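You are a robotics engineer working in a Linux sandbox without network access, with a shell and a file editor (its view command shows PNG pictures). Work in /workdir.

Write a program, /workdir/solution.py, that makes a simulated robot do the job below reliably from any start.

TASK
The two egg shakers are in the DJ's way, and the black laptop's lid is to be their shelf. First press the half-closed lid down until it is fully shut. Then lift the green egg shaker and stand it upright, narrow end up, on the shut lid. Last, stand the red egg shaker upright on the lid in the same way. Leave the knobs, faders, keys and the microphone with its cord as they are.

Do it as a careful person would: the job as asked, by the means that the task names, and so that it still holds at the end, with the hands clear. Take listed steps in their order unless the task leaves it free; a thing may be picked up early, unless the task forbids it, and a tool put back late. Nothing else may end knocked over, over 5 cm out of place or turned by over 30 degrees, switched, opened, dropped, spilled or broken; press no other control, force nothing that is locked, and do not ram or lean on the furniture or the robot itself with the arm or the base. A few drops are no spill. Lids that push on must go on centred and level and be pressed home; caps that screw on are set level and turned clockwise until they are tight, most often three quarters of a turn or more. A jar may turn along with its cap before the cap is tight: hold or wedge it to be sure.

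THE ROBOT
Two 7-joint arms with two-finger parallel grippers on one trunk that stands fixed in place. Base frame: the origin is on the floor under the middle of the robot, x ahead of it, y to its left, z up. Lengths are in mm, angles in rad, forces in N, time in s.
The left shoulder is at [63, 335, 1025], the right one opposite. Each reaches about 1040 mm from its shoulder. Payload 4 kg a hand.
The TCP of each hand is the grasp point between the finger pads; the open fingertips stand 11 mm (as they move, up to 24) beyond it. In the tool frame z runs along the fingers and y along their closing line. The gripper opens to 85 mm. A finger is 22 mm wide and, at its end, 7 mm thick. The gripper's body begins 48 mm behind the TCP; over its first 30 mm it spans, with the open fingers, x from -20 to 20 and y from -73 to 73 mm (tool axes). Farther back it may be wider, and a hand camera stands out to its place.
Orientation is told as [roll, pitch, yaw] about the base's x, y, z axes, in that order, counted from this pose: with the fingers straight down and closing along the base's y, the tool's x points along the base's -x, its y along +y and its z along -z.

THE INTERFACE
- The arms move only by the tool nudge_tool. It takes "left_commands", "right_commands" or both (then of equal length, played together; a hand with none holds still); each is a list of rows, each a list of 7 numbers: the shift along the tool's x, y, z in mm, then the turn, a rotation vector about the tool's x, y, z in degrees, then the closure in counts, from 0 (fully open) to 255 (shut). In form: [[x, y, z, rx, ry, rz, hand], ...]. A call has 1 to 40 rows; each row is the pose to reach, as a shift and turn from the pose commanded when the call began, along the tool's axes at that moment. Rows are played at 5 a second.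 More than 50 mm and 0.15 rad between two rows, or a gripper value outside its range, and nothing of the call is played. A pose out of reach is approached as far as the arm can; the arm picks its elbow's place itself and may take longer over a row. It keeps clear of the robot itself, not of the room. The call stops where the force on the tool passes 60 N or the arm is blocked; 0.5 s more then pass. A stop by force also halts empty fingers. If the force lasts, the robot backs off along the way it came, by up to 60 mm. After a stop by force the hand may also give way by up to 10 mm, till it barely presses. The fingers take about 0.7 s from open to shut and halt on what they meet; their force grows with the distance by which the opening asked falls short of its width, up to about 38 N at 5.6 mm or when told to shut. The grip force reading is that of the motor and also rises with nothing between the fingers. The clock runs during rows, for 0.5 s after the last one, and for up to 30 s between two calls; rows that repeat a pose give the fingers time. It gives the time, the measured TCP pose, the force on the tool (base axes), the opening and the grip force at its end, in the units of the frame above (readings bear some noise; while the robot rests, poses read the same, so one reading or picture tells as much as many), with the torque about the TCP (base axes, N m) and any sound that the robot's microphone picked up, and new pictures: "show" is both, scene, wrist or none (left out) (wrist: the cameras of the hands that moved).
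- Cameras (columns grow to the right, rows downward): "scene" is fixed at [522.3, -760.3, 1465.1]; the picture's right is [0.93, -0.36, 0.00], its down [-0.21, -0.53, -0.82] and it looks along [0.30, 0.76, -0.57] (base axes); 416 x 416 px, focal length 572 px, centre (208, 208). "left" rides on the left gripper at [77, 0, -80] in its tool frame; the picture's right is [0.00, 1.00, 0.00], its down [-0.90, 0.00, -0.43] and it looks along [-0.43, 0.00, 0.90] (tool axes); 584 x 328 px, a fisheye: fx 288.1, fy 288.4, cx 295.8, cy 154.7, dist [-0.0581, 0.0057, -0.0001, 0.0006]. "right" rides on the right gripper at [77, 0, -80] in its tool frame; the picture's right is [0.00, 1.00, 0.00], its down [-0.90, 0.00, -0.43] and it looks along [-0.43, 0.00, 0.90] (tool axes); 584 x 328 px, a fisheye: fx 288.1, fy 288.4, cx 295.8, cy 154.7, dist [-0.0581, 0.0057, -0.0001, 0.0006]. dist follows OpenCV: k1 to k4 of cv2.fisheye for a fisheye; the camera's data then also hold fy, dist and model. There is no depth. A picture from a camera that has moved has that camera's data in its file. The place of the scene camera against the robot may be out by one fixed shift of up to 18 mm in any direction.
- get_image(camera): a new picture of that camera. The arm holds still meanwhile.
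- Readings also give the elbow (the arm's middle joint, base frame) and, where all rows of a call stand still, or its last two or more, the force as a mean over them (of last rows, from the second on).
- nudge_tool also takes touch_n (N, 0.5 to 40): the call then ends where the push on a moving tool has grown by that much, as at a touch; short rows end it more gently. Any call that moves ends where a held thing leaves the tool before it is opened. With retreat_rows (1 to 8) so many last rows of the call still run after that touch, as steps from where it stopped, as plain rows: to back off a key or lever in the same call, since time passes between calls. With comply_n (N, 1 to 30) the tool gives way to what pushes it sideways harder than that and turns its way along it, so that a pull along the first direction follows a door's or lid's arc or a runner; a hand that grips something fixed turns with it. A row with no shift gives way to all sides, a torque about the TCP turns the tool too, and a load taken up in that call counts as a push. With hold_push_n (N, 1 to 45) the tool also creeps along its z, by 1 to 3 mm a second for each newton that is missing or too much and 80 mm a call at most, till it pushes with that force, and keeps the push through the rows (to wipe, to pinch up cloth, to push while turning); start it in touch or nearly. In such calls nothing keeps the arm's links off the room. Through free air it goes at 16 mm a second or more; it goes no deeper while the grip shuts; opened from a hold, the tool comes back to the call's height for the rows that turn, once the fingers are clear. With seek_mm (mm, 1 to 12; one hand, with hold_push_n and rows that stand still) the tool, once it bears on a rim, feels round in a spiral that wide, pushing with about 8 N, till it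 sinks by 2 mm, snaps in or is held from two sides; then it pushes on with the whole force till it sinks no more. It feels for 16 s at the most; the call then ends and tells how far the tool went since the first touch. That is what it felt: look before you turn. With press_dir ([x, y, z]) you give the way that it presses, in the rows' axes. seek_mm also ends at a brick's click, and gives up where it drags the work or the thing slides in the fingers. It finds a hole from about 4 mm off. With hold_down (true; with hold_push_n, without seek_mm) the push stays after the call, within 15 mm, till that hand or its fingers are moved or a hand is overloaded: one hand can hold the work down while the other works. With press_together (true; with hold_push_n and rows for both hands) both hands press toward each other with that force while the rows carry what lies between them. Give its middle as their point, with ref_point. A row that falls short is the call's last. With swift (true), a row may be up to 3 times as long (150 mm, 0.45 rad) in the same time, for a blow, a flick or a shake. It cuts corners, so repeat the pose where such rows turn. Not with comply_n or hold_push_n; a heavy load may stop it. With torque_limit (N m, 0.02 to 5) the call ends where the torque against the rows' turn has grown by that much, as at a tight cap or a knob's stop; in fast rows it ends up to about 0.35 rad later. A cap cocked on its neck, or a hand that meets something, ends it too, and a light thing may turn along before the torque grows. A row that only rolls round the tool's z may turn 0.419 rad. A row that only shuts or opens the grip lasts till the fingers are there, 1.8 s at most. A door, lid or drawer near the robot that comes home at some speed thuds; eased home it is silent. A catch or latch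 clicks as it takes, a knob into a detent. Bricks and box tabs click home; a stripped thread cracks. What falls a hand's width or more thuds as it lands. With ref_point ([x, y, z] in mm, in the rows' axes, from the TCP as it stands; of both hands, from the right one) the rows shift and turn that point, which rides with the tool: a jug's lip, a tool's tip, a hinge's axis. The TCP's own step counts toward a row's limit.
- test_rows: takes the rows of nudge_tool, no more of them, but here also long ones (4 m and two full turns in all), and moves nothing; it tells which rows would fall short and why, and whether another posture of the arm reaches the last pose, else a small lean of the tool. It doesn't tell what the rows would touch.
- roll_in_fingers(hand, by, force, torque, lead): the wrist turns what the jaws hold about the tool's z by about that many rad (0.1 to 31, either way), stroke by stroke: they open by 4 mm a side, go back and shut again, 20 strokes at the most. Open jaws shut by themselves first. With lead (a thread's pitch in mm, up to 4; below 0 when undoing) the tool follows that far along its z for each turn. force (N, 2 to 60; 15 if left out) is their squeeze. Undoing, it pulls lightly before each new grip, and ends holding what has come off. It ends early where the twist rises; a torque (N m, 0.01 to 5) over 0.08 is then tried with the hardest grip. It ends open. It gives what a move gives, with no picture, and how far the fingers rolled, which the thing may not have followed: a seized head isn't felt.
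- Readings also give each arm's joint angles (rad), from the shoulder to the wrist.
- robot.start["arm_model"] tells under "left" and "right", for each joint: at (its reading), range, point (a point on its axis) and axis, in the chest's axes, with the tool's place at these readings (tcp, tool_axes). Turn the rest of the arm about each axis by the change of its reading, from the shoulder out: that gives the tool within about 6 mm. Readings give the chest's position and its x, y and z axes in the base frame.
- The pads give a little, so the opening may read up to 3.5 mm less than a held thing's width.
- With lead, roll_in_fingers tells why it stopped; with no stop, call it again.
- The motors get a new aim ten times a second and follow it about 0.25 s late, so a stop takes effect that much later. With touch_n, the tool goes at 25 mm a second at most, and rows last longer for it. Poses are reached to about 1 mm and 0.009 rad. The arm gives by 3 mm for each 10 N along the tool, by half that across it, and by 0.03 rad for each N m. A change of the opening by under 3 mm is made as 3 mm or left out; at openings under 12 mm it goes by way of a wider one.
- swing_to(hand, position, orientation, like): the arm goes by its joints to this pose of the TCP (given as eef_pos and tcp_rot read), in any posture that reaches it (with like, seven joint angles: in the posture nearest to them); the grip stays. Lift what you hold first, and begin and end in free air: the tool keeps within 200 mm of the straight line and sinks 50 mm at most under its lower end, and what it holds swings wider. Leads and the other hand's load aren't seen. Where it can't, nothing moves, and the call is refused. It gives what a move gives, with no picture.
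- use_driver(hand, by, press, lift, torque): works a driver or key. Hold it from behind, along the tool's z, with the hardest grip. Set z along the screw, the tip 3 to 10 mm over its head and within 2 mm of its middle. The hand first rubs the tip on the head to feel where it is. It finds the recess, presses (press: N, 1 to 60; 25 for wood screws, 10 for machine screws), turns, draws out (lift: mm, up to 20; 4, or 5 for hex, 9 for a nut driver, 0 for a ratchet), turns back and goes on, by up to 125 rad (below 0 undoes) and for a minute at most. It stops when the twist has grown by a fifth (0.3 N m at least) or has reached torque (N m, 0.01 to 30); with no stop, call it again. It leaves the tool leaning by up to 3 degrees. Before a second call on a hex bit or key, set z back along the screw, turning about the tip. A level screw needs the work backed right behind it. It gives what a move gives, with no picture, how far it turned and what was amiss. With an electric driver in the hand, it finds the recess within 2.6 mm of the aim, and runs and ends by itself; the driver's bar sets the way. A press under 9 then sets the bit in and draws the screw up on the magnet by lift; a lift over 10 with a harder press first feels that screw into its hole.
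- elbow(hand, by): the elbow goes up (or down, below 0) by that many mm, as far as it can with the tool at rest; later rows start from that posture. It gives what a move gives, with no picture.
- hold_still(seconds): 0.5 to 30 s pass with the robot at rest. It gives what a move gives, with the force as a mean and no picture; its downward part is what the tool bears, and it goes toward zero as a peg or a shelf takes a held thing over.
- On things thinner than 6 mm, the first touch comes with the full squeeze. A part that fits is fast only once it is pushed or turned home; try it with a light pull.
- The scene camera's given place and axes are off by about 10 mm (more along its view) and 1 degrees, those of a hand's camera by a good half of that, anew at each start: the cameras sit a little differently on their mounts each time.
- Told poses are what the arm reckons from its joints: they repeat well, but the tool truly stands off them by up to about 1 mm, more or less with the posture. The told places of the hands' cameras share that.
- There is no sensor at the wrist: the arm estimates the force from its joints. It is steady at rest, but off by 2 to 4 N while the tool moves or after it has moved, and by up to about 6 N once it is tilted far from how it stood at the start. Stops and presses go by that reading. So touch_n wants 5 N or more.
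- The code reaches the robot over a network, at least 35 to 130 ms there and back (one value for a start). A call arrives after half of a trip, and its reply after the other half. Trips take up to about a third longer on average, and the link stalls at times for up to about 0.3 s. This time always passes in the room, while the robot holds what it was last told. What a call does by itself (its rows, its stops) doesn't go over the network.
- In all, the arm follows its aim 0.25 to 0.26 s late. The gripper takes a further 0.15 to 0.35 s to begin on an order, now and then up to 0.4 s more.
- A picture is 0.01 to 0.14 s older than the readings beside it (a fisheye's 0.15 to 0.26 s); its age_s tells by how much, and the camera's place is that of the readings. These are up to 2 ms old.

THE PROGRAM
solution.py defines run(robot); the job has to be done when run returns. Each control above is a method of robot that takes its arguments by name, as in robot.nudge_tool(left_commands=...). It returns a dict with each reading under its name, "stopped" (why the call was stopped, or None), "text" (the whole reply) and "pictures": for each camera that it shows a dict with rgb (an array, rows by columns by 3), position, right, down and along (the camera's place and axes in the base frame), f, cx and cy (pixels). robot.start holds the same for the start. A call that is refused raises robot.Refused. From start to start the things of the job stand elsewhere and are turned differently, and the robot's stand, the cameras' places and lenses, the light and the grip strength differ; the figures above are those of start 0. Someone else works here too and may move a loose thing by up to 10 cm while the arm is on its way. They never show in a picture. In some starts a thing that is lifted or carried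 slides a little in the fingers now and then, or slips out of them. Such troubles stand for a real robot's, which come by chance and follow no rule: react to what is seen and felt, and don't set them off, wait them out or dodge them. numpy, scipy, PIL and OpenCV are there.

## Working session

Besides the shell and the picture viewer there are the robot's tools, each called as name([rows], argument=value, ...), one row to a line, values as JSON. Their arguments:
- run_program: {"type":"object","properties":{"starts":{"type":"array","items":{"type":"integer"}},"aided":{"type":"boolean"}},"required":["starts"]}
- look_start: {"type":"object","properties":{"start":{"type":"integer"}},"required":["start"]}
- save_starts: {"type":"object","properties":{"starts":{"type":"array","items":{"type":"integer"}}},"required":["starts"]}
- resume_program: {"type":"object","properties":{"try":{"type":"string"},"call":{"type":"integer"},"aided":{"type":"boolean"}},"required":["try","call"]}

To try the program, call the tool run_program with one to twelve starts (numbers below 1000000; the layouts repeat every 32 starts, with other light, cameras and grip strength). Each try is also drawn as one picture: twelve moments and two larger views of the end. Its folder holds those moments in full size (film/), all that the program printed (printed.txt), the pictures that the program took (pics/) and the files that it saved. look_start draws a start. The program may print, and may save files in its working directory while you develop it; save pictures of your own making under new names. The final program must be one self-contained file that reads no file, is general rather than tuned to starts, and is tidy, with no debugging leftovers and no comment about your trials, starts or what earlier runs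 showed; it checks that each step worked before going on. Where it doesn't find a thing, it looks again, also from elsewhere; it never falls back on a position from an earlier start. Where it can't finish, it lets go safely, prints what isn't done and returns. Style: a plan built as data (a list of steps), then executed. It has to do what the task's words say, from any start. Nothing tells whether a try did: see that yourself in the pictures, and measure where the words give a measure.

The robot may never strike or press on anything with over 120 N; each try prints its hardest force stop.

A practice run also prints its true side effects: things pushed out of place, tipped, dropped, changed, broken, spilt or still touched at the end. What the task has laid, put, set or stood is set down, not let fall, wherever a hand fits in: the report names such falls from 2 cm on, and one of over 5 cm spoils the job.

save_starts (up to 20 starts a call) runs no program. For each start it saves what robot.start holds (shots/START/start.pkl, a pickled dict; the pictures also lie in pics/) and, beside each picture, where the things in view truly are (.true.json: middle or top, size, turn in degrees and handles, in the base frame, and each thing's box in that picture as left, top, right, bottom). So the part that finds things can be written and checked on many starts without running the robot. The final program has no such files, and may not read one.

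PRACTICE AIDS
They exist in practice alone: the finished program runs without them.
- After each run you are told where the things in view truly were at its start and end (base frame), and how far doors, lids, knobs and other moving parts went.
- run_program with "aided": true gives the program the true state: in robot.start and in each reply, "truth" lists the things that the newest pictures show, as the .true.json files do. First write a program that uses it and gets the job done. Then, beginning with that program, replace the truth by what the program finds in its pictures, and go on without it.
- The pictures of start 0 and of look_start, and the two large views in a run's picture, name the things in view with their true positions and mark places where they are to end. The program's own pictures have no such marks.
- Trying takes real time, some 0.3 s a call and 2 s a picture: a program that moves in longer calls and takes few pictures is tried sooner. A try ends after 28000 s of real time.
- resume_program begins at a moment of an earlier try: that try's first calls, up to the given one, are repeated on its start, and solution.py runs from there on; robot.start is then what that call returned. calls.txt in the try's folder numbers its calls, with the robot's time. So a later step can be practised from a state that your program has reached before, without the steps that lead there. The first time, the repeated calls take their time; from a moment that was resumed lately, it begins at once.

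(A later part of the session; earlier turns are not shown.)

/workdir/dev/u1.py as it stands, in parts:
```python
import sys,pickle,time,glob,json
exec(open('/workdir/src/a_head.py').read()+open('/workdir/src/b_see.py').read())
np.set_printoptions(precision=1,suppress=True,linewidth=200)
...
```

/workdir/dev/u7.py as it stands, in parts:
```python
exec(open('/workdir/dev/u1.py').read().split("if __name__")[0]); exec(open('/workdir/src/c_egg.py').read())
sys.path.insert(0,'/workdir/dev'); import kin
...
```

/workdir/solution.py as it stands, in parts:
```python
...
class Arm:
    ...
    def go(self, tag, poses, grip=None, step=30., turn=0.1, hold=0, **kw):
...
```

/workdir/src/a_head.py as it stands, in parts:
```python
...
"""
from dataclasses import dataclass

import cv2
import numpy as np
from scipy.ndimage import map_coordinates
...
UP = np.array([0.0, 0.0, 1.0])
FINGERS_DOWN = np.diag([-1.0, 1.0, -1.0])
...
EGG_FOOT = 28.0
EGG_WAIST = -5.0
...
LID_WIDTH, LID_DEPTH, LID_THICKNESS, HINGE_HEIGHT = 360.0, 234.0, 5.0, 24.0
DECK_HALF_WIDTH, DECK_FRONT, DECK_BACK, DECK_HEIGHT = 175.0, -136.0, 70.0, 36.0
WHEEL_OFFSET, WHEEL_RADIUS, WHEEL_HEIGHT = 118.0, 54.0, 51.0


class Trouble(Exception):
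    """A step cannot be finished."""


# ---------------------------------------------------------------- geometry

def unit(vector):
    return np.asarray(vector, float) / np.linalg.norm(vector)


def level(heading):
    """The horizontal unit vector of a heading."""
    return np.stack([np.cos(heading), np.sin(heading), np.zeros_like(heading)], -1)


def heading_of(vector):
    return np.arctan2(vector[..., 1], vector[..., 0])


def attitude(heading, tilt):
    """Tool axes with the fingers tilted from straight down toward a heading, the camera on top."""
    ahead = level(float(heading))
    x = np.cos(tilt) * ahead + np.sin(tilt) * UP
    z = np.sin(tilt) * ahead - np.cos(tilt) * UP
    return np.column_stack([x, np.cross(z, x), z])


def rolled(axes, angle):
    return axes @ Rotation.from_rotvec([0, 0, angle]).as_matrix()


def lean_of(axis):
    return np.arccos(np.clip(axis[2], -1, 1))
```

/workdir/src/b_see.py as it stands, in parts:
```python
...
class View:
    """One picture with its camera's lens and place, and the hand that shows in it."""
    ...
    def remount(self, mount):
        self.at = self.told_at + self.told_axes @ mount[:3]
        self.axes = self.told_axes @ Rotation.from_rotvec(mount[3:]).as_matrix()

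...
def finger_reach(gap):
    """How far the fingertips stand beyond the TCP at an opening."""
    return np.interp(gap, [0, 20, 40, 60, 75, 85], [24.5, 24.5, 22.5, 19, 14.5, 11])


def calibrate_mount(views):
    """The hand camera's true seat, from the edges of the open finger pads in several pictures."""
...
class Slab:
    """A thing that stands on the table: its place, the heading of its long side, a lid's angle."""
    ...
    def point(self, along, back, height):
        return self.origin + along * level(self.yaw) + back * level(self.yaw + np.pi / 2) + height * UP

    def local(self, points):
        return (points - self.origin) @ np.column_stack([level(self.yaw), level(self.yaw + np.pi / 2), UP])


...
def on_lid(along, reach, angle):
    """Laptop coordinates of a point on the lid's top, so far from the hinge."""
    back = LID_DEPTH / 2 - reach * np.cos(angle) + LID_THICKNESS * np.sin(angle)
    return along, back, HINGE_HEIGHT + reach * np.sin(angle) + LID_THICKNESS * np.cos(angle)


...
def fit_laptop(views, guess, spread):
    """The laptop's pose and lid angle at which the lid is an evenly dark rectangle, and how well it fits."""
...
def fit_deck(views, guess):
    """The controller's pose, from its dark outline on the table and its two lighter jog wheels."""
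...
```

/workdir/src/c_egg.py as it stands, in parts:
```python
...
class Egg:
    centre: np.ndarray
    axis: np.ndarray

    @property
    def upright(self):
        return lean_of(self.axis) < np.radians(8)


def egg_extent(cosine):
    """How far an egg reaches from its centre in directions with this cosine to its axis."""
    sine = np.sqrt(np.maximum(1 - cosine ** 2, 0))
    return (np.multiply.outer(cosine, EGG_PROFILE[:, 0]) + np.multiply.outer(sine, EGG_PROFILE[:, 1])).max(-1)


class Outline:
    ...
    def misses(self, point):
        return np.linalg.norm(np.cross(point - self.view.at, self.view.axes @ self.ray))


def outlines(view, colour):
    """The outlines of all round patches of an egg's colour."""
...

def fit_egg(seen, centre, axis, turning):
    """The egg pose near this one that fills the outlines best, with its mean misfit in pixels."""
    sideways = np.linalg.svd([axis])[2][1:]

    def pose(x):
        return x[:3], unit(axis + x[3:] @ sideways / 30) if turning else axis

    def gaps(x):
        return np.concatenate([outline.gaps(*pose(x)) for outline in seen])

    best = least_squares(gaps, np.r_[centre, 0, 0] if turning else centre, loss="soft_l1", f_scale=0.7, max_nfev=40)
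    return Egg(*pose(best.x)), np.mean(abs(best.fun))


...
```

```bash
cd /workdir; python3 - <<'E'
s=open('src/c_egg.py').read()
a=s.index('def fit_egg(')
s=s[:a]+'''def fit_egg(seen, centre, axis, turning=False):
    """The egg pose near this one that fills the outlines best; each view may be off by a little."""
    sideways = np.linalg.svd([axis])[2][1:] * turning

    def pose(x):
        return x[:3], unit(axis + x[3:5] @ sideways / 30)

    def gaps(x):
        middle, way = pose(x)
        return np.concatenate([each.gaps(middle + slack, way) for each, slack in zip(seen, x[5:].reshape(-1, 3))])

    best = least_squares(lambda x: np.r_[gaps(x), 0.01 * x[3:5], 2.5 * x[5:]], np.r_[centre, np.zeros(2 + 3 * len(seen))],
                         loss="soft_l1", f_scale=0.7, max_nfev=30)
    return Egg(*pose(best.x), np.mean(abs(gaps(best.x))), seen)


def find_egg(views, colour, near, radius, axis=None):
    """The egg that these views agree on within a radius of a place, or None. A given axis is kept."""
    patches, choices = [outlines(view, colour) for view in views], []
    for seed in (outline for each in patches for outline in each):
        if np.linalg.norm(seed.rough - near) < radius and not any(seed in choice.seen for choice in choices):
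            nearest = [min(each, key=lambda outline: outline.misses(seed.rough)) for each in patches if each]
            seen = [outline for outline in nearest if outline.misses(seed.rough) < 40]
            egg = fit_egg(seen, seed.rough, UP if axis is None else axis)
            if axis is None:
                fits = [fit_egg(seen, egg.centre, way, True) for way in [UP, *level(np.arange(6) * np.pi / 3)]]
                fits = [fit for fit in fits if lean_of(fit.axis) < 1.9 and 1.4 * fit.misfit + 0.1 < egg.misfit]
                egg = min(fits, key=lambda fit: fit.misfit, default=egg)
            choices.append(egg)
    choices = [egg for egg in choices if egg.misfit < 1.2]
    return min(choices, key=lambda egg: (egg.misfit + 0.5) / len(egg.seen), default=None)


def find_pair(views, shoulder):
    """A green and a red egg that stand side by side within the arm's reach, or None."""
    def standing(colour):
        eggs = [fit_egg([outline], outline.rough, UP) for view in views for outline in outlines(view, colour)]
        return [egg for egg in eggs if egg.misfit < 1.0 and np.linalg.norm(egg.centre - shoulder) < 1050]

    pairs = [(green, red) for green, red in product(standing("green"), standing("red"))
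             if abs(np.linalg.norm(green.centre - red.centre) - 2 * WHEEL_OFFSET) < 130
             and abs(green.centre[2] - red.centre[2]) < 70]
    return min(pairs, key=lambda pair: pair[0].misfit + pair[1].misfit, default=None)


def refine_mount(views, mount, eggs):
    """The camera seat near this one at which the views agree best on where the standing eggs are."""
    def fingertips(seat):
        for view in views:
            view.remount(seat)
        tcp, tool, _ = views[0].hand
        return (tcp + 10 * tool[:, 2] - views[0].at) @ views[0].axes

    def errors(x):
        drift = np.r_[(fingertips(x[:6]) - tips) / [0.2, 0.25, 0.8], (x[3:6] - mount[3:]) / 0.005]
        centres = x[6:].reshape(-1, 3)
        return np.concatenate([drift] + [each.gaps(c, UP) for egg, c in zip(eggs, centres) for each in egg.seen])

    tips = fingertips(mount)
    first = np.concatenate([mount] + [egg.centre for egg in eggs])
    best = least_squares(errors, first, loss="soft_l1", f_scale=0.7, x_scale="jac")
    seat = best.x[:6] if np.mean(abs(best.fun)) < 0.8 else mount
    fingertips(seat)
    return seat

'''
s=s.replace('''    axis: np.ndarray

    @property''','''    axis: np.ndarray
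    misfit: float = 0.0
    seen: Sequence = ()

    @property''')
open('src/c_egg.py','w').write(s)
s=open('src/a_head.py').read()
s=s.replace("from dataclasses import dataclass\n","from dataclasses import dataclass\nfrom itertools import product\nfrom typing import Sequence\n")
s=s.replace('''WHEEL_OFFSET, WHEEL_RADIUS, WHEEL_HEIGHT = 118.0, 54.0, 51.0
''','''WHEEL_OFFSET, WHEEL_RADIUS, WHEEL_HEIGHT = 118.0, 54.0, 51.0
LID_TOP = HINGE_HEIGHT + LID_THICKNESS

# What the hand stays above, in the controller's axes: left, right, near, far, height.
KEEP_OUT = [
    (-178, 178, -139, 73, DECK_HEIGHT),
    (-178, 178, -130, -73, 42),  # keys
    (-51, 51, -132, 62, 58),  # knobs and faders
    (-82, -58, -125, -52, 54),  # tempo faders
    (154, 178, -125, -52, 54),
    (-700, -182, 125, 700, 110),  # the mixer
]

# The arm.
UPPER_ARM, FOREARM, HAND_LENGTH = 421.0, 314.0, 310.0
ELBOW_OUT = np.radians(35)
FULLY_OPEN = 85.0
''')
s=s.replace('''def lean_of(axis):
    return np.arccos(np.clip(axis[2], -1, 1))
''','''def lean_of(axis):
    return np.arccos(np.clip(axis[2], -1, 1))


def turn_between(axes, other):
    return np.arccos(np.clip((np.sum(axes * other, (-2, -1)) - 1) / 2, -1, 1))


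def between(start, end, step, turn):
    """Evenly spaced poses after one pose and up to another."""
    twist = Rotation.from_matrix(start[1].T @ end[1]).as_rotvec()
    count = int(max(np.linalg.norm(end[0] - start[0]) / step, np.linalg.norm(twist) / turn)) + 1
    return [(start[0] + share * (end[0] - start[0]), start[1] @ Rotation.from_rotvec(share * twist).as_matrix())
            for share in np.arange(1, count + 1) / count]


def raised(pose, height):
    return pose[0] + height * UP, pose[1]


def backed_off(pose, distance):
    """A pose drawn back along the fingers and a little upward."""
    return pose[0] - distance * pose[1][:, 2] + distance / 4 * UP, pose[1]
''')
open('src/a_head.py','w').write(s)
E
cat > src/d_arm.py <<'E'

# ---------------------------------------------------------------- the arm

class Arm:
    """The right arm: its model, its latest readings and its moves. A pose is (TCP, tool axes)."""

    def __init__(self, robot):
        self.robot, self.reply, self.opening = robot, robot.start, FULLY_OPEN
        self.mount = np.zeros(6)
        self.leftmost = np.pi
        model = robot.start["arm_model"]["right"]
        chest, origin = np.array(robot.start["chest axes"]).T, np.array(robot.start["chest position"])
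        self.rest, self.limits = np.array(model["at"]), np.array(model["range"]).T
        self.pivots = np.array(model["point"]) @ chest.T + origin
        self.hinges = np.array([unit(axis) for axis in model["axis"]]) @ chest.T
        self.rest_pose = chest @ model["tcp"] + origin, chest @ np.array(model["tool_axes"]).T
        self.shoulder = self.pivots[1]

    @property
    def pose(self):
        axes = Rotation.from_euler("xyz", self.reply["right_tcp_rot"]).as_matrix() @ FINGERS_DOWN
        return np.array(self.reply["right_eef_pos"], float), axes

    @property
    def gap(self):
        return self.reply["right_finger_gap"]

    def bearing(self, point):
        return heading_of(point - self.shoulder)

    def forward(self, joints):
        """The tool's pose at these joint angles, and how far the elbow swings out to the right."""
        turn, shift, points = np.eye(3), np.zeros(3), []
        for joint, pivot in zip(Rotation.from_rotvec(self.hinges * (joints - self.rest)[:, None]).as_matrix(), self.pivots):
            points.append(turn @ pivot + shift - self.shoulder)
            shift, turn = shift + turn @ (pivot - joint @ pivot), turn @ joint
        outward = unit(np.cross(points[5], UP))
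        swivel = np.arctan2(points[3] @ outward, points[3] @ np.cross(outward, unit(points[5])))
        return turn @ self.rest_pose[0] + shift, turn @ self.rest_pose[1], swivel

    def posture(self, pose):
        """Joint angles for a pose with the elbow up and outward, away from the microphone, or None."""
        def errors(joints):
            tcp, axes, swivel = self.forward(joints)
            return np.r_[tcp - pose[0], 300 * Rotation.from_matrix(axes @ pose[1].T).as_rotvec(), 10 * (swivel - ELBOW_OUT)]

        low, high = self.limits[0] + 0.2, self.limits[1] - 0.2
        low[1] = 0.05
        best = least_squares(errors, [self.bearing(pose[0]) - 0.8, 0.6, -0.9, 1.4, 0.5, 1.0, 0.0], bounds=(low, high), max_nfev=60)
        return best.x if np.linalg.norm(best.fun[:6]) < 2 and abs(best.fun[6]) < 3 else None

    def reaches(self, tcp, axes):
        """Whether the wrist lies neither too far, nor too near, nor toward the microphone on the left."""
        wrist = tcp - HAND_LENGTH * axes[..., 2] - self.shoulder
        stretch = np.linalg.norm(wrist, axis=-1)
        spread = (UPPER_ARM ** 2 + stretch ** 2 - FOREARM ** 2) / (2 * UPPER_ARM * stretch)
        steepness = np.arcsin(wrist[..., 2] / stretch) + np.arccos(np.clip(spread, -1, 1))
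        return (stretch > 300) & (stretch < 708) & (steepness < np.radians(86)) & (heading_of(wrist) < self.leftmost)

    def move(self, *poses, step=35.0, turn=0.12, settle=0, **options):
        """Go straight through poses, so many mm and rad a row. Gives why it stopped, or None."""
        path = [self.pose]
        for pose in poses:
            path += between(path[-1], pose, step, turn)
        path = path[1:] + path[-1:] * settle
        closure = float(3 * (FULLY_OPEN - self.opening))
        while path:
            (tcp, axes), part, path = self.pose, path[:40], path[40:]
            rows = [np.r_[(p - tcp) @ axes, Rotation.from_matrix(axes.T @ r).as_rotvec(degrees=True), closure].tolist()
                    for p, r in part]
            self.reply = self.robot.nudge_tool(right_commands=rows, **options)
            if self.reply["stopped"]:
                break
        return self.reply["stopped"]

    def grip(self, opening):
        self.opening = opening
        self.move(self.pose, settle=2)

    def swing(self, pose):
        joints = self.posture(pose)
        if joints is None:
            raise Trouble("the arm has no posture for the next pose")
        angles = Rotation.from_matrix(pose[1] @ FINGERS_DOWN).as_euler("xyz")
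        self.reply = self.robot.swing_to(hand="right", position=pose[0].tolist(), orientation=angles.tolist(),
                                         like=joints.tolist())
        return self.reply["stopped"]

    def overhead(self, pose, height):
        """A pose lifted to a height, and drawn in or out as far as the reach needs it."""
        tcp, outward = np.r_[pose[0][:2], max(height, pose[0][2])], level(self.bearing(pose[0]))
        shifts = [shift for shift in sorted(range(-300, 301, 10), key=abs) if self.reaches(tcp + shift * outward, pose[1])]
        return tcp + min(shifts, key=abs, default=0) * outward, pose[1]

    def elbow_strays(self):
        return self.forward(np.array(self.reply["right_joint angles"]))[2] < np.radians(8)

    def view(self):
        picture = self.robot.get_image(camera="right")["pictures"]["right"]
        return View(picture, (*self.pose, self.gap), self.mount)

    def vantage(self, target, distance, tilt, veer=0.0, roll=0.0):
        """The reachable pose, nearest in tilt, that shows a target above the fingers from a distance."""
        offset = np.array([77 - 0.25 * distance, 0, 0.97 * distance - 80])
        for change in sorted(np.arange(-0.8, 0.81, 0.04), key=abs):
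            axes = rolled(attitude(self.bearing(target) + veer, tilt + change), roll)
            if tilt + change < 1.15 and self.reaches(target - axes @ offset, axes):
                return target - axes @ offset, axes
        return None

E
cat > src/e_plan.py <<'E'

# ---------------------------------------------------------------- ways to hold and move an egg

def grid(*axes):
    return np.array(list(product(*axes)), float)


def hand_shape(gap):
    """Points on the fingers, the gripper's body, the camera and the wrist, in tool axes."""
    tip, inner = finger_reach(gap), gap / 2
    half = np.r_[grid((-11, 0, 11), (inner, inner + 7), (tip, tip - 12, tip - 24)),
                 grid((-14, 14), (inner + 22,), (tip - 38, tip - 50)),
                 grid((-20, 20), (25, 50, 73), (-48, -78)),
                 grid((55, 78, 100), (8, 25), (-72, -95, -120)),
                 grid((-65,), (10, 30), (-90, -135))]
    ring = 47 * level(np.arange(12) * np.pi / 6)
    return np.concatenate([half, half * [1, -1, 1]] + [ring - back * UP for back in (78, 115, 150, 190, 240, 300)])


@dataclass
class Hold:
    """How an egg sits between the fingers: its centre and axis in tool axes, and its width there."""
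    centre: np.ndarray
    axis: np.ndarray
    width: float
    cost: float


def holds():
    """Across the waist at any angle to the axis, or end to end; deep in the pads is best."""
    for depth, cost in ((11, 0.0), (15, 0.5)):
        for angle in np.radians(np.r_[10:75:5, 80:131:10]):
            axis = np.array([np.sin(angle), 0, -np.cos(angle)])
            yield Hold(np.array([-1, 0, depth]) - EGG_WAIST * axis, axis, 41, cost + 0.5 * max(0.35 - angle, 0))
        for side in (1, -1):
            yield Hold(np.array([0, 0, depth]), np.array([0, side, 0]), 55, cost + 1.0)


@dataclass
class Reach:
    """A tool pose at an egg, with the opening at which the fingers go in or out there."""
    pose: tuple
    opening: float
    cost: float


@dataclass
class Transfer:
    hold: Hold
    pick: Reach
    place: Reach
    goal: Egg
    cost: float


class Planner:
    """Chooses how to take one egg and where to put it, clear of everything else on the table."""

    def __init__(self, arm, deck, laptop, others):
        self.arm, self.deck, self.laptop, self.others = arm, deck, laptop, others

    def clearance(self, points):
        """How high points stand above what is beneath them."""
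        along, back, height = np.moveaxis(self.deck.local(points), -1, 0)
        on_laptop = np.all(abs(self.laptop.local(points)[..., :2]) < [LID_WIDTH / 2 + 4, LID_DEPTH / 2 + 4], -1)
        tops = [top * ((left < along) & (along < right) & (near < back) & (back < far))
                for left, right, near, far, top in KEEP_OUT]
        tops += [LID_TOP * on_laptop, WHEEL_HEIGHT * (np.hypot(abs(along) - WHEEL_OFFSET, back) < WHEEL_RADIUS + 5)]
        for egg in self.others:
            beside = np.linalg.norm((points - egg.centre)[..., :2], axis=-1) < 38
            tops.append((self.deck.local(egg.centre)[2] + 38) * beside)
        return height - np.max(tops, 0)

    def hand_clearance(self, tcp, axes, gap):
        return self.clearance(tcp[..., None, :] + hand_shape(gap) @ np.swapaxes(axes, -1, -2)).min(-1)

    def reach(self, egg, hold, openings, shunned=()):
        """The easiest tool pose that has this hold on an egg, or None."""
        aligned = Rotation.align_vectors([egg.axis], [hold.axis])[0]
        axes = (Rotation.from_rotvec(np.outer(np.radians(np.arange(0, 360, 5)), egg.axis)) * aligned).as_matrix()
        tcp = egg.centre - axes @ hold.centre
        fit = self.arm.reaches(tcp + 30 * UP, axes) & self.arm.reaches(tcp - 60 * axes[..., 2] + 15 * UP, axes)
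        fit &= axes[:, 2, 2] < -0.25
        if not fit.any():
            return None
        tcp, axes, choices = tcp[fit], axes[fit], []
        awkward = turn_between(axes, attitude(self.arm.bearing(egg.centre), 0.4))
        awkward += sum(2.0 * (turn_between(axes, other) < 0.3) for other in shunned)
        closed = self.hand_clearance(tcp, axes, hold.width)
        for rank, opening in enumerate(openings):
            room = np.minimum(closed, self.hand_clearance(tcp, axes, opening))
            cost = np.where(room > 1, awkward + 0.3 * rank + 0.3 * np.maximum(5 - room, 0), np.inf)
            choices.append(Reach((tcp[cost.argmin()], axes[cost.argmin()]), opening, cost.min()))
        return min((choice for choice in choices if choice.cost < np.inf), key=lambda choice: choice.cost, default=None)

    def transfer(self, egg, goals, shunned=()):
        """The easiest way to bring an egg into one of these (pose, cost) goals in one hold, or None."""
        goals = [(goal, cost) for goal, cost in goals
                 if all(np.linalg.norm(goal.centre - other.centre) > 90 for other in self.others)]
        choices = []
        for hold in holds():
            pick = self.reach(egg, hold, (FULLY_OPEN, hold.width + 16), shunned)
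            for goal, cost in goals if pick else []:
                place = self.reach(goal, hold, (hold.width + 22, hold.width + 12))
                if place:
                    choices.append(Transfer(hold, pick, place, goal, hold.cost + pick.cost + place.cost + cost))
        choices.sort(key=lambda choice: choice.cost)
        return next((choice for choice in choices[:40]
                     if all(self.arm.posture(end.pose) is not None for end in (choice.pick, choice.place))), None)

    def plan(self, egg, along, shunned=()):
        """Stand the egg on the lid near a spot; failing that, put it where that can be done next."""
        shelf = [(Egg(self.laptop.point(spot, -50, LID_TOP + EGG_FOOT), UP), abs(spot - along) / 100)
                 for spot in range(-120, 121, 40)]
        wheels = [self.deck.point(side * WHEEL_OFFSET, 0, WHEEL_HEIGHT) for side in (-1, 1)]
        standing = shelf + [(Egg(wheel + EGG_FOOT * UP, UP), 1.5) for wheel in wheels if not egg.upright]
        direct = self.transfer(egg, standing, shunned)
        if direct:
            return direct
        rests = wheels + [self.laptop.point(spot, -50, LID_TOP) for spot in (-100, 0)]
        poses = [Egg(rest + EGG_FOOT * UP, UP) for rest in wheels]
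        poses += [Egg(rest + 20 * UP, level(self.arm.bearing(rest) + veer))
                  for rest in rests for veer in np.radians([-135, -90, 90, 135, 180])]
        onward = [self.transfer(pose, standing[::2] + standing[-2:]) for pose in poses]
        return self.transfer(egg, [(pose, then.cost) for pose, then in zip(poses, onward) if then], shunned)

    def carry_path(self, start, transfer):
        """The lowest straight way from a lift to above the goal that clears everything, or None."""
        around = np.r_[[np.zeros(3)], 26 * level(np.arange(8) * np.pi / 4)]
        for extra in (0, 20, 45, 70):
            ends = raised(start, 30 + extra), raised(transfer.place.pose, 20 + extra)
            tcp, axes = (np.array(part) for part in zip(*between(*ends, 10, 0.1)))
            drop = egg_extent(-(axes @ transfer.hold.axis)[:, 2])
            undersides = tcp + axes @ transfer.hold.centre - np.outer(drop, UP)
            if (self.clearance(undersides[:, None] + around).min() > 12
                    and self.hand_clearance(tcp, axes, transfer.hold.width).min() > 12):
                return ends
        return None

E
cat > src/f_job.py <<'E'

# ---------------------------------------------------------------- the steps

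SHELF_SPOTS = {"green": -80, "red": 40}


class Job:
    """What is known of the table, and the steps that change it."""

    def __init__(self, robot):
        self.robot, self.arm = robot, Arm(robot)
        self.deck = self.laptop = None
        self.eggs = {}

    @property
    def table(self):
        return self.deck.origin[2]

    # ---- getting about and looking

    def travel(self, pose, **options):
        """Go to a pose in free air: over the top, and by the joints where the tool turns far."""
        arm, start = self.arm, self.arm.pose
        if turn_between(start[1], pose[1]) > 1.5 or arm.elbow_strays():
            high = arm.overhead(pose, self.table + 260)
            stopped = arm.move(arm.overhead(start, self.table + 260)) or arm.swing(high) or arm.move(pose, **options)
        else:
            far = np.linalg.norm((pose[0] - start[0])[:2]) > 80
            by_way_of = [arm.overhead(end, self.table + 150) for end in (start, pose) if far and end[0][2] < self.table + 150]
            stopped = arm.move(*by_way_of, pose, **options)
        if stopped and "left the tool" not in stopped:
            raise Trouble(f"the arm met something on its way ({stopped})")

    def look(self, target, *vantages):
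        """Pictures of a target from those vantages (distance, tilt, veer, roll) that can be reached."""
        self.arm.opening, views = FULLY_OPEN, []
        for vantage in vantages:
            pose = self.arm.vantage(target, *vantage)
            if pose:
                self.travel(pose, settle=1)
                views.append(self.arm.view())
        return views

    def glimpse_eggs(self):
        """Both eggs roughly, from the first pictures or else with the hand drawn aside and turned."""
        arm, (tcp, axes) = self.arm, self.arm.pose
        scene, hand = (self.robot.start["pictures"][camera] for camera in ("scene", "right"))
        pair = find_pair([View(scene), View(hand, (tcp, axes, arm.gap))], arm.shoulder)
        for shift, veer in (([-60, 0, 30], 0.0), ([-60, -100, 30], 0.5), ([-120, -200, 30], -0.6)):
            if pair is None:
                arm.move((tcp + shift, rolled(attitude(veer, 0.3), np.pi)), settle=1)
                scene = self.robot.get_image(camera="scene")["pictures"]["scene"]
                pair = find_pair([View(scene), arm.view()], arm.shoulder)
        if pair is None:
            raise Trouble("the egg shakers are not to be seen")
        return pair

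    def expect_deck(self, green, red):
        """The controller's rough pose, from the eggs that stand on its two jog wheels."""
        middle = (green.centre + red.centre) / 2 - (WHEEL_HEIGHT + EGG_FOOT) * UP
        across = red.centre - green.centre
        self.deck = Slab(middle, heading_of(across * np.sign(across @ level(self.arm.bearing(middle) - np.pi / 2))))
        self.arm.leftmost = self.arm.bearing(self.deck.point(-WHEEL_OFFSET, 0, 0)) + 0.2

    def find_laptop(self, around):
        """The laptop and its lid's angle, from more and more vantages till the outline fits."""
        views = []
        for vantage in ((380, 0.8, 0.25), (330, 0.65, 0.45), (430, 0.7, 0.1), (330, 0.9, 0.3)):
            views += self.look(around.point(0, 0, LID_TOP + 100 * np.sin(around.angle)), vantage)
            if len(views) >= 2:
                laptop, quality = fit_laptop(views, around, [130, 130, 0.45, 0.5])
                note("laptop", laptop, quality)
                if quality > 0.25:
                    return laptop
        raise Trouble("the laptop is not to be seen")

    def inspect(self, colour, near, views=()):
        """An egg's pose from close pictures taken from different sides, or None."""
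        views = list(views)
        for vantage in ((210, 0.3, 0.0), (210, 0.8, 0.45), (210, 0.75, -0.1), (260, 0.5, 0.6)):
            views += self.look(near, vantage)
            egg = find_egg(views, colour, near, 130) if len(views) >= 2 else None
            if egg:
                note("inspect", colour, egg.centre, egg.axis, egg.misfit, len(egg.seen))
            if egg and len(egg.seen) >= (2 if egg.upright else 3):
                return egg
        return egg if egg and len(egg.seen) >= 2 else None

    def search(self, colour, near):
        """Look for an egg where it was last known, then over the lid, the controller and the table."""
        places = [near, self.laptop.point(0, -40, LID_TOP)]
        places += [self.deck.point(along, back, DECK_HEIGHT) for along, back in ((0, 40), (-100, 60), (100, 60), (0, -120))]
        for place, vantage in product(places, ((320, 0.5, 0.1), (320, 0.75, 0.5))):
            glimpse = find_egg(self.look(np.r_[place[:2], self.table + 40], vantage), colour, place, 450)
            egg = glimpse and abs(glimpse.centre[2] - self.table - 50) < 90 and self.inspect(colour, glimpse.centre)
            if egg:
                return egg
        raise Trouble(f"the {colour} egg shaker is not to be seen")

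    # ---- handling an egg

    def close_in(self, colour, transfer):
        """Bring the open fingers round the egg, watching it on the way. Gives whether they got there."""
        arm, egg, (tcp, axes) = self.arm, self.eggs[colour], transfer.pick.pose
        arm.opening, shift = FULLY_OPEN, np.zeros(3)
        for distance in (70, 45, 45, 0):
            pose = backed_off((tcp + shift, axes), distance)
            if distance:
                self.travel(pose, settle=1)
            else:
                arm.opening = transfer.pick.opening
                if arm.move(pose, step=5, settle=1, touch_n=9):
                    self.shunned.append(axes)
                    break
            seen = find_egg([arm.view()], colour, egg.centre, 130, egg.axis)
            note("close_in", distance, seen and (seen.centre, seen.misfit))
            if seen and np.linalg.norm(seen.centre - egg.centre) > 10:
                self.eggs[colour] = seen
                break
            if distance == 0:
                return True
            if seen is None:
                self.eggs[colour] = self.search(colour, egg.centre)
                return False
            shift = seen.centre - egg.centre
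        arm.move(backed_off(arm.pose, 70 - distance), step=15)
        return False

    def holding(self, hold):
        return abs(self.arm.gap - hold.width) < 6

    def carry(self, planner, transfer):
        """Lift the held egg and bring it above its goal. Gives whether it is still held."""
        arm, above = self.arm, raised(transfer.place.pose, 20)
        path = turn_between(arm.pose[1], above[1]) < 1.5 and planner.carry_path(arm.pose, transfer)
        stopped = arm.move(path[0] if path else raised(arm.pose, 30), step=15)
        if not stopped and self.holding(transfer.hold):
            if path:
                stopped = arm.move(path[1], above, step=18)
            else:
                self.travel(above, step=18)
        if stopped and self.holding(transfer.hold):
            raise Trouble(f"the egg shaker met something on its way ({stopped})")
        return self.holding(transfer.hold)

    def set_down(self, floor, opening):
        """Lower till the held thing bears, at most to a height of the TCP, and only then let go."""
        arm = self.arm
        for _ in range(4):
            tcp, axes = arm.pose
            touched = arm.move((np.r_[tcp[:2], floor - 8], axes), step=1.5, touch_n=6)
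            note("set_down", arm.pose[0][2] - floor, touched and touched[:60])
            if not touched or arm.pose[0][2] < floor + 3 or arm.pose[0][2] > tcp[2] - 2:
                break
        if touched or arm.gap < 10:
            arm.grip(opening)
        return bool(touched)

    def on_shelf(self, egg):
        along, back, height = self.laptop.local(egg.centre)
        return (egg.upright and abs(along) < LID_WIDTH / 2 - 25 and abs(back) < LID_DEPTH / 2 - 25
                and abs(height - LID_TOP - EGG_FOOT) < 7)

    # ---- the steps

    def survey(self):
        """Turn the hand camera to the front, calibrate it, and find the eggs and the controller."""
        arm, pair = self.arm, self.glimpse_eggs()
        self.expect_deck(*pair)
        bearing = arm.bearing(self.deck.point(WHEEL_OFFSET, 0, 0))
        aside, ahead = (np.r_[(arm.shoulder + radius * level(bearing - 0.12))[:2], self.table + 295] for radius in (420, 560))
        if arm.move((aside, arm.pose[1])) or arm.swing(arm.overhead((ahead, attitude(bearing, 0.4)), 0)):
            raise Trouble("the arm met something as it turned")
        middle, views = (pair[0].centre + pair[1].centre) / 2, []
        for vantages in ([(310, 0.7, 0.2), (280, 0.35, 0.1, 0.5), (280, 0.35, 0.1, -0.9), (270, 0.1, 0.4)],
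                         [(360, 0.5, 0.4), (240, 0.5, 0.0, -0.5)]):
            views += self.look(middle, *vantages)
            mount = calibrate_mount(views)
            if mount is None:
                continue
            for view in views:
                view.remount(mount)
            eggs = [find_egg(views, colour, egg.centre, 170, UP) for colour, egg in zip(SHELF_SPOTS, pair)]
            if all(egg and len(egg.seen) >= 2 for egg in eggs):
                arm.mount = refine_mount(views, mount, eggs)
                self.eggs = {colour: fit_egg(egg.seen, egg.centre, UP) for colour, egg in zip(SHELF_SPOTS, eggs)}
                self.expect_deck(*self.eggs.values())
                self.deck, quality = fit_deck(views, self.deck)
                note("survey", mount, arm.mount, [e.centre for e in self.eggs.values()], self.deck, quality)
                if quality > 0.25:
                    return
        raise Trouble("the hand camera does not show the egg shakers and the controller")

    def shut_lid(self):
        """Lead the lid down with the shut fingers till it bears, then see that it stays there."""
        arm = self.arm
        self.laptop = self.find_laptop(Slab(self.deck.point(0, 280, 0), self.deck.yaw, 0.5))
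        for _ in range(3):
            laptop = self.laptop
            angles = np.r_[np.arange(laptop.angle + 0.03, 0.07, -0.05), 0.07]
            arc = [laptop.point(*on_lid(-20, 190, angle)) + 8 * UP for angle in angles]
            arc.insert(0, arc[0] + 45 * UP)
            tools = [attitude(arm.bearing(arc[-1]), tilt) for tilt in np.radians(np.arange(15, 66))]
            axes = next((each for each in tools if arm.reaches(np.array(arc) - 24 * each[:, 2], each).all()), None)
            if axes is None:
                raise Trouble("the lid is out of reach")
            poses = [(tip - finger_reach(0) * axes[:, 2], axes) for tip in arc]
            arm.opening = 0
            self.travel(poses[0])
            arm.move(*poses[1:], step=12, touch_n=15)
            bears = arm.move(raised(arm.pose, -40), step=2, touch_n=10)
            lowest = (arm.pose[0] + hand_shape(0) @ axes.T)[:, 2].min()
            arm.move(backed_off(arm.pose, 15), raised(backed_off(arm.pose, 60), 40))
            note("press", lowest - self.table, bears and bears[:50])
            self.laptop = self.find_laptop(Slab(laptop.origin, laptop.yaw))
            if bears and abs(lowest - self.table - LID_TOP) < 7 and self.laptop.angle < 0.14:
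                if np.linalg.norm(self.laptop.origin - laptop.origin) < 20:
                    self.laptop = Slab(laptop.origin, laptop.yaw)
                return
        raise Trouble("the lid does not stay shut")

    def shelve(self, colour):
        """Move an egg, again from wherever it ends up, till it is seen standing where it was set down."""
        arm, self.shunned = self.arm, []
        for _ in range(10):
            others = [egg for name, egg in self.eggs.items() if name != colour]
            planner = Planner(arm, self.deck, self.laptop, others)
            transfer = planner.plan(self.eggs[colour], SHELF_SPOTS[colour], self.shunned)
            if transfer is None:
                raise Trouble(f"the fingers cannot get at the {colour} egg shaker")
            note("plan", colour, np.degrees(np.arctan2(transfer.hold.axis[0], -transfer.hold.axis[2])), transfer.hold.centre, transfer.pick.opening, transfer.goal.centre, transfer.goal.axis, transfer.cost)
            if not self.close_in(colour, transfer):
                continue
            arm.grip(0)
            note("grip", arm.gap)
            if not self.holding(transfer.hold):
                self.shunned.append(arm.pose[1])
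                arm.grip(transfer.pick.opening)
                arm.move(backed_off(arm.pose, 60), step=15)
            elif self.carry(planner, transfer):
                if not self.set_down(transfer.place.pose[0][2], transfer.place.opening):
                    raise Trouble("nothing bears the egg shaker where it was to be set down")
                arm.move(backed_off(arm.pose, 30), raised(backed_off(arm.pose, 65), 15), step=12)
                egg = self.inspect(colour, transfer.goal.centre)
                if egg:
                    self.eggs[colour] = egg
                    if self.on_shelf(egg) and np.linalg.norm(egg.centre - transfer.goal.centre) < 25:
                        return
                    continue
            else:
                print(f"The {colour} egg shaker slipped out of the fingers; looking for it.")
                arm.move(arm.overhead(arm.pose, self.table + 150))
            self.eggs[colour] = self.search(colour, arm.pose[0])
        raise Trouble(f"the {colour} egg shaker would not stand on the lid")

    def finish(self):
        """With the hand clear above the table, see that both eggs stand on the lid; mend what doesn't."""
        for _ in range(2):
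            middle = np.mean([egg.centre for egg in self.eggs.values()], 0)
            views = self.look(middle, (260, 0.85, 0.4), (320, 0.55, 0.2))
            seen = {colour: find_egg(views, colour, egg.centre, 40) for colour, egg in self.eggs.items()}
            doubtful = [colour for colour, egg in seen.items() if not (egg and self.on_shelf(egg))]
            if not doubtful:
                return
            for colour in doubtful:
                self.eggs[colour] = self.search(colour, self.eggs[colour].centre)
                if not self.on_shelf(self.eggs[colour]):
                    self.shelve(colour)
        raise Trouble("the egg shakers are not seen standing on the lid")

    def let_go(self):
        """Set down whatever is held and draw the hand back."""
        arm = self.arm
        if arm.opening == 0 and arm.gap > 10:
            self.set_down(self.table + 10, arm.gap + 20)
        if self.deck and arm.pose[0][2] < self.table + 150:
            arm.move(backed_off(arm.pose, 70), step=12, touch_n=15)


PLAN = [
    ("find the egg shakers and the controller", Job.survey, ()),
    ("press the laptop's lid shut", Job.shut_lid, ()),
    ("stand the green egg shaker on the lid", Job.shelve, ("green",)),
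    ("stand the red egg shaker on the lid", Job.shelve, ("red",)),
    ("check the shelf with the hand clear", Job.finish, ()),
]


def run(robot):
    job = Job(robot)
    for number, (words, step, arguments) in enumerate(PLAN):
        try:
            step(job, *arguments)
        except (Trouble, robot.Refused) as trouble:
            print(f"Stopped: {trouble}.")
            print("Not done: " + "; ".join(words for words, _, _ in PLAN[number:]) + ".")
            with suppress(robot.Refused):
                job.let_go()
            return
        print(f"Done: {words}.")
E
sed -i 's/^from dataclasses import dataclass/from contextlib import suppress\nfrom dataclasses import dataclass/' src/a_head.py
cat > src/z_debug.py <<'E'


import pickle, time
np.set_printoptions(precision=2, suppress=True, linewidth=250)
NOTES = open("notes.txt", "w"); LOG = []
def note(*a):
    print(*[round(float(x), 2) if isinstance(x, (float, np.floating)) else x for x in a], file=NOTES, flush=True)
class Spy:
    def __init__(self, robot): self.r = robot; self.start = robot.start; self.Refused = robot.Refused; self.arm = Arm(robot)
    def __getattr__(self, name):
        def call(**k):
            r = getattr(self.r, name)(**k); LOG.append((name, k, r))
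            if name != 'get_image':
                q = np.array(r['right_joint angles'])
                note('   #%d' % len(LOG), name[:5], r['time_s'], np.round(r['right_eef_pos']), 'gap', r['right_finger_gap'], 'sw %.0f' % np.degrees(self.arm.forward(q)[2]), q, (r['stopped'] or '')[:90])
            return r
        return call
_run = run
def run(robot):
    try: _run(Spy(robot))
    finally: pickle.dump(LOG, open('log.pkl', 'wb'))
E
cat > build.sh <<'E'
cd /workdir; cat src/a_head.py src/b_see.py src/c_egg.py src/d_arm.py src/e_plan.py src/f_job.py src/z_debug.py > solution.py; python3 -m py_compile solution.py; wc -l solution.py
E
sh build.sh; python3 -c "import scipy; print(scipy.__version__)"; grep -n "get_image" -r runs/*/calls.txt | head -2
```

```text
1013 solution.py
1.16.1
```

run_program(starts=[2])

```text
start 2: the program ran to its end; ended at 107 s after 65 calls; force stops 0; side effects: none; picture: runs/006_start2/film.png
truly, at the start (base frame, mm): laptop lid middle [989.0, -33.0, 884.0], turned to 29.3 degrees (shut 0.0, open 116.0); egg shaker middle [671.0, -161.0, 879.0], turned 35.0 degrees; laptop middle [979.0, -43.0, 810.0], turned -45.0 degrees; egg shaker middle [815.0, -346.0, 879.0], turned 143.0 degrees; microphone yoke middle [404.0, 12.0, 1234.0], turned to 0.0 degrees (shut -60.0, open 60.0); mixer channel four fader middle [619.0, 190.0, 880.0], slid to 57.0 (shut 0.0, open 60.0); mixer channel three fader middle [599.0, 210.0, 880.0], slid to 57.0 (shut 0.0, open 60.0); mixer channel five fader middle [639.0, 170.0, 880.0], slid to 57.0 (shut 0.0, open 60.0); mixer channel two fader middle [577.0, 228.0, 879.0], slid to 54.0 (shut 0.0, open 60.0); microphone boom arm middle [486.0, 159.0, 1334.0], turned to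 -0.0 degrees (shut -22.0, open 25.0); mixer monitor fader middle [645.0, 84.0, 873.0], slid to -0.0 (shut 0.0, open 60.0); mixer channel six fader middle [659.0, 149.0, 880.0], slid to 57.0 (shut 0.0, open 60.0); mixer channel one fader middle [558.0, 250.0, 880.0], slid to 57.0 (shut 0.0, open 60.0); mixer channel four pan knob middle [647.0, 218.0, 886.0], turned to 135.0 degrees (shut 0.0, open 270.0); mixer channel three pan knob middle [627.0, 238.0, 886.0], turned to 135.0 degrees (shut 0.0, open 270.0); mixer channel five pan knob middle [667.0, 198.0, 886.0], turned to 135.0 degrees (shut 0.0, open 270.0)
truly, at the end (base frame, mm): laptop lid middle [978.0, -45.0, 826.0], turned to -0.0 degrees (shut 0.0, open 116.0); egg shaker middle [885.0, -23.0, 857.0], turned 42.0 degrees; laptop middle [979.0, -43.0, 810.0], turned -45.0 degrees; egg shaker middle [968.0, -107.0, 857.0], turned 168.0 degrees; microphone yoke middle [404.0, 12.0, 1234.0], turned to 0.0 degrees (shut -60.0, open 60.0); controller left gain knob middle [741.0, -172.0, 846.0], turned to 135.0 degrees (shut 0.0, open 270.0); controller browse knob middle [767.0, -200.0, 845.0], turned to 0.0 degrees (shut 0.0, open 270.0); controller right gain knob middle [795.0, -225.0, 846.0], turned to 135.0 degrees (shut 0.0, open 270.0); mixer channel four fader middle [619.0, 190.0, 880.0], slid to 57.0 (shut 0.0, open 60.0); mixer channel three fader middle [599.0, 210.0, 880.0], slid to 57.0 (shut 0.0, open 60.0); mixer channel five fader middle [639.0, 170.0, 880.0], slid to 57.0 (shut 0.0, open 60.0); mixer channel two fader middle [577.0, 228.0, 879.0], slid to 54.0 (shut 0.0, open 60.0); controller left treble knob middle [723.0, -189.0, 846.0], turned to 135.0 degrees (shut 0.0, open 270.0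); controller master knob middle [746.0, -221.0, 846.0], turned to 135.0 degrees (shut 0.0, open 270.0); controller right treble knob middle [778.0, -243.0, 846.0], turned to 135.0 degrees (shut 0.0, open 270.0); microphone boom arm middle [486.0, 159.0, 1334.0], turned to -0.0 degrees (shut -22.0, open 25.0)
truly, parts that move: laptop lid turns from 0 (shut) to 116 (open) degrees: 29.3 at the start, -0 to 29.3 on the way, -0 at the end; microphone yoke turns from -60 (shut) to 60 (open) degrees: 0 at the start, 0 to 0 on the way, 0 at the end; mixer channel four fader slides from 0 (shut) to 60 (open) mm: 57 at the start, 57 to 57 on the way, 57 at the end; mixer channel three fader slides from 0 (shut) to 60 (open) mm: 57 at the start, 57 to 57 on the way, 57 at the end; mixer channel five fader slides from 0 (shut) to 60 (open) mm: 57 at the start, 57 to 57 on the way, 57 at the end; mixer channel two fader slides from 0 (shut) to 60 (open) mm: 54 at the start, 54 to 54 on the way, 54 at the end; microphone boom arm turns from -22 (shut) to 25 (open) degrees: -0 at the start, -0 to -0 on the way, -0 at the end; mixer monitor fader slides from 0 (shut) to 60 (open) mm: -0 at the start, -0 to -0 on the way, -0 at the end
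Done: find the egg shakers and the controller.
Done: press the laptop's lid shut.
Done: stand the green egg shaker on the lid.
Done: stand the red egg shaker on the lid.
Done: check the shelf with the hand clear.
```

```bash
cd /workdir; cat runs/006_start2/notes.txt | cut -c1-200
```

```text
   #1 nudge 1.8 [ 481. -384. 1098.] gap 85.1 sw 50 [ 2.15 -0.61  1.63  1.41  0.61  1.67  2.71] 
   #2 swing 11.1 [ 620. -404. 1098.] gap 85.1 sw 32 [-0.78  0.5  -1.03  1.36  0.52  1.13 -0.25] 
   #3 nudge 12.7 [ 599. -293. 1051.] gap 85.1 sw 29 [-0.97  0.42 -1.22  1.86  0.55  0.47 -0.16] 
   #5 nudge 14.7 [ 665. -262. 1061.] gap 85.1 sw 30 [-0.34  0.59 -0.81  1.23  0.49  1.14 -0.72] 
   #7 nudge 17.8 [ 668. -270. 1061.] gap 85.1 sw 44 [-0.47  0.7  -1.11  1.22  0.74  1.23  0.56] 
   #9 nudge 19.8 [ 703. -266. 1060.] gap 85.1 sw 46 [-0.16  0.89 -0.89  0.62  0.64  1.67  0.19] 
survey [ 0.98  0.28  6.02  0.    0.   -0.  ] [ 0.66  0.23  4.95 -0.    0.   -0.01] [array([ 670.38, -161.51,  877.99]), array([ 816.9 , -345.56,  877.27])] Slab(origin=array([ 732.25, -235.91,  798.63
   #11 nudge 23.2 [ 765. -140. 1090.] gap 85.1 sw 44 [-0.38  0.76 -1.06  1.25  0.7   0.68 -0.05] 
   #13 nudge 24.6 [ 825. -133. 1069.] gap 85.1 sw 59 [-0.14  1.03 -1.11  0.6   0.66  1.18  0.4 ] 
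laptop Slab(origin=array([977.32, -44.23, 798.63]), yaw=np.float64(-0.7840346187340783), angle=np.float64(0.5166126971633108)) 0.67
   #15 nudge 27.3 [918. -66. 997.] gap 0.0 sw 42 [ 0.15  1.14 -0.74  0.51  0.84  0.86 -0.27] 
   #16 nudge 34.1 [896. -86. 867.] gap 0.0 sw 32 [ 0.08  1.15 -0.58  0.92  0.99  0.49 -0.58] 
   #17 nudge 37.2 [896. -85. 854.] gap 0.0 sw 31 [ 0.08  1.17 -0.56  0.93  1.02  0.46 -0.63] stopped in row 13 (right hand): the force on the tool changed by as much as was asked; the
   #18 nudge 38.7 [855. -97. 951.] gap 0.0 sw 31 [ 0.03  0.96 -0.61  1.07  0.95  0.55 -0.6 ] 
press 29.7 stopped in row 13 (right hand): the force on the t
   #19 nudge 41.0 [ 812. -146. 1041.] gap 85.1 sw 47 [-0.32  0.9  -1.02  1.17  0.8   0.65 -0.08] 
   #21 nudge 42.5 [ 868. -144. 1015.] gap 85.1 sw 65 [-0.15  1.16 -1.19  0.56  0.76  1.09  0.43] 
laptop Slab(origin=array([977.89, -44.54, 798.63]), yaw=np.float64(-0.7826268818014736), angle=0) 0.7
plan green 35.0 [1.87 0.   6.9 ] 85.0 [885.37 -23.14 855.63] [0. 0. 1.] 0.42
   #23 nudge 45.6 [ 626. -175.  960.] gap 85.1 sw 22 [-0.24  0.52 -0.73  1.83  0.97  0.45 -0.85] 
close_in 70 (array([ 671.67, -160.56,  879.9 ]), np.float64(0.16495195899432213))
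   #25 nudge 47.3 [ 642. -169.  933.] gap 85.1 sw 21 [-0.16  0.57 -0.64  1.81  1.05  0.4  -0.93] 
close_in 45 (array([ 672.31, -161.21,  879.65]), np.float64(0.21718434252718363))
   #27 nudge 48.3 [ 642. -169.  933.] gap 85.1 sw 21 [-0.16  0.57 -0.64  1.81  1.05  0.4  -0.93] 
close_in 45 (array([ 671.9 , -160.62,  879.41]), np.float64(0.18807612616716676))
   #29 nudge 51.3 [ 667. -161.  884.] gap 85.1 sw 18 [-0.04  0.67 -0.47  1.78  1.18  0.3  -1.07] 
close_in 0 (array([ 672.06, -160.94,  879.09]), np.float64(0.3024306505029353))
   #31 nudge 53.3 [ 666. -161.  884.] gap 38.9 sw 18 [-0.04  0.67 -0.46  1.78  1.18  0.3  -1.07] 
grip 38.9
   #32 nudge 54.5 [ 666. -162.  914.] gap 38.9 sw 22 [-0.12  0.64 -0.6   1.75  1.09  0.39 -0.95] 
   #33 nudge 58.2 [881. -24. 881.] gap 38.5 sw 45 [ 0.19  1.25 -0.78  0.56  0.91  0.87 -0.29] 
   #34 nudge 61.3 [881. -25. 869.] gap 38.5 sw 44 [ 0.19  1.26 -0.76  0.58  0.91  0.85 -0.3 ] stopped in row 13 (right hand): the force on the tool changed by as much as was asked; the
set_down 8.38 stopped in row 13 (right hand): the force on the tool change
   #35 nudge 63.1 [881. -25. 869.] gap 38.5 sw 44 [ 0.19  1.26 -0.76  0.58  0.9   0.85 -0.3 ] stopped in row 6 (right hand): the force on the tool changed by as much as was asked; the 
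set_down 8.38 stopped in row 6 (right hand): the force on the tool changed
   #36 nudge 64.9 [881. -25. 868.] gap 63.3 sw 44 [ 0.19  1.26 -0.76  0.58  0.9   0.84 -0.31] 
   #37 nudge 67.2 [845. -37. 952.] gap 63.3 sw 41 [ 0.14  1.08 -0.76  0.75  0.86  0.89 -0.35] 
   #38 nudge 68.4 [814. -50. 956.] gap 85.1 sw 43 [ 0.17  1.09 -0.78  0.61  0.78  1.15 -0.26] 
   #40 nudge 70.3 [ 812. -100.  925.] gap 85.1 sw 57 [-0.31  1.15 -1.1   1.16  0.82  0.57  0.23] 
inspect green [884.34 -22.88 859.49] [0. 0. 1.] 0.22 2
plan red 50.0 [2.83 0.   7.79] 85.0 [ 970.34 -107.88  855.63] [0. 0. 1.] 0.99
   #42 nudge 74.2 [ 755. -345.  940.] gap 85.1 sw -2 [ 0.04  0.61  0.11  1.77  0.62 -0.14 -0.63] 
close_in 70 (array([ 815.59, -346.82,  879.43]), np.float64(0.19058397660474422))
   #44 nudge 75.6 [ 755. -346. 1059.] gap 85.1 sw 13 [-0.3   0.48 -0.39  1.6   0.63  0.26 -0.51] 
   #45 swing 78.0 [ 774. -346. 1058.] gap 85.1 sw 33 [-0.56  0.65 -0.89  1.52  1.22  0.5  -0.9 ] 
   #46 nudge 79.8 [ 774. -347.  922.] gap 85.1 sw 31 [-0.48  0.82 -0.73  1.7   2.05  0.41 -1.71] 
close_in 45 (array([ 815.17, -346.3 ,  879.75]), np.float64(0.2391899625516798))
   #48 nudge 80.8 [ 772. -346.  923.] gap 85.1 sw 31 [-0.48  0.81 -0.73  1.71  2.04  0.41 -1.71] 
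close_in 45 (array([ 815.72, -346.15,  879.72]), np.float64(0.2651759079674329))
   #50 nudge 83.8 [ 808. -346.  882.] gap 85.1 sw 34 [-0.44  0.94 -0.72  1.6   2.1   0.43 -1.71] 
close_in 0 (array([ 815.81, -346.43,  879.98]), np.float64(0.369722948181572))
   #52 nudge 85.8 [ 808. -346.  882.] gap 40.7 sw 33 [-0.44  0.94 -0.71  1.59  2.08  0.42 -1.69] 
grip 40.7
   #53 nudge 86.9 [ 808. -347.  913.] gap 40.7 sw 30 [-0.42  0.87 -0.67  1.58  1.91  0.37 -1.57] 
   #54 nudge 91.6 [ 963. -112.  879.] gap 40.7 sw 62 [-0.05  1.39 -1.08  0.61  1.13  0.58 -0.08] 
   #55 nudge 95.9 [ 963. -112.  861.] gap 40.7 sw 61 [-0.05  1.41 -1.06  0.62  1.13  0.55 -0.1 ] stopped in row 19 (right hand): the force on the tool changed by as much as was asked; the
set_down 2.63 stopped in row 19 (right hand): the force on the tool change
   #56 nudge 97.6 [ 962. -111.  861.] gap 63.3 sw 61 [-0.05  1.4  -1.05  0.63  1.13  0.54 -0.11] 
   #57 nudge 100.5 [ 918. -131.  933.] gap 63.3 sw 53 [-0.17  1.2  -0.99  0.91  1.13  0.52 -0.27] 
   #58 nudge 102.0 [ 884. -129.  946.] gap 85.1 sw 52 [ 0.04  1.17 -0.94  0.59  1.    1.03 -0.3 ] 
   #60 nudge 103.9 [ 889. -175.  924.] gap 85.1 sw 70 [-0.31  1.3  -1.27  0.84  0.95  0.77  0.3 ] 
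inspect red [ 968.14 -108.44  860.3 ] [0. 0. 1.] 0.18 2
   #62 nudge 105.6 [ 821. -154.  964.] gap 85.1 sw 62 [-0.43  1.13 -1.22  1.23  1.02  0.57  0.03] 
   #64 nudge 107.2 [ 822. -121. 1058.] gap 85.1 sw 49 [-0.01  0.98 -0.93  0.6   0.73  1.2   0.03] 
```

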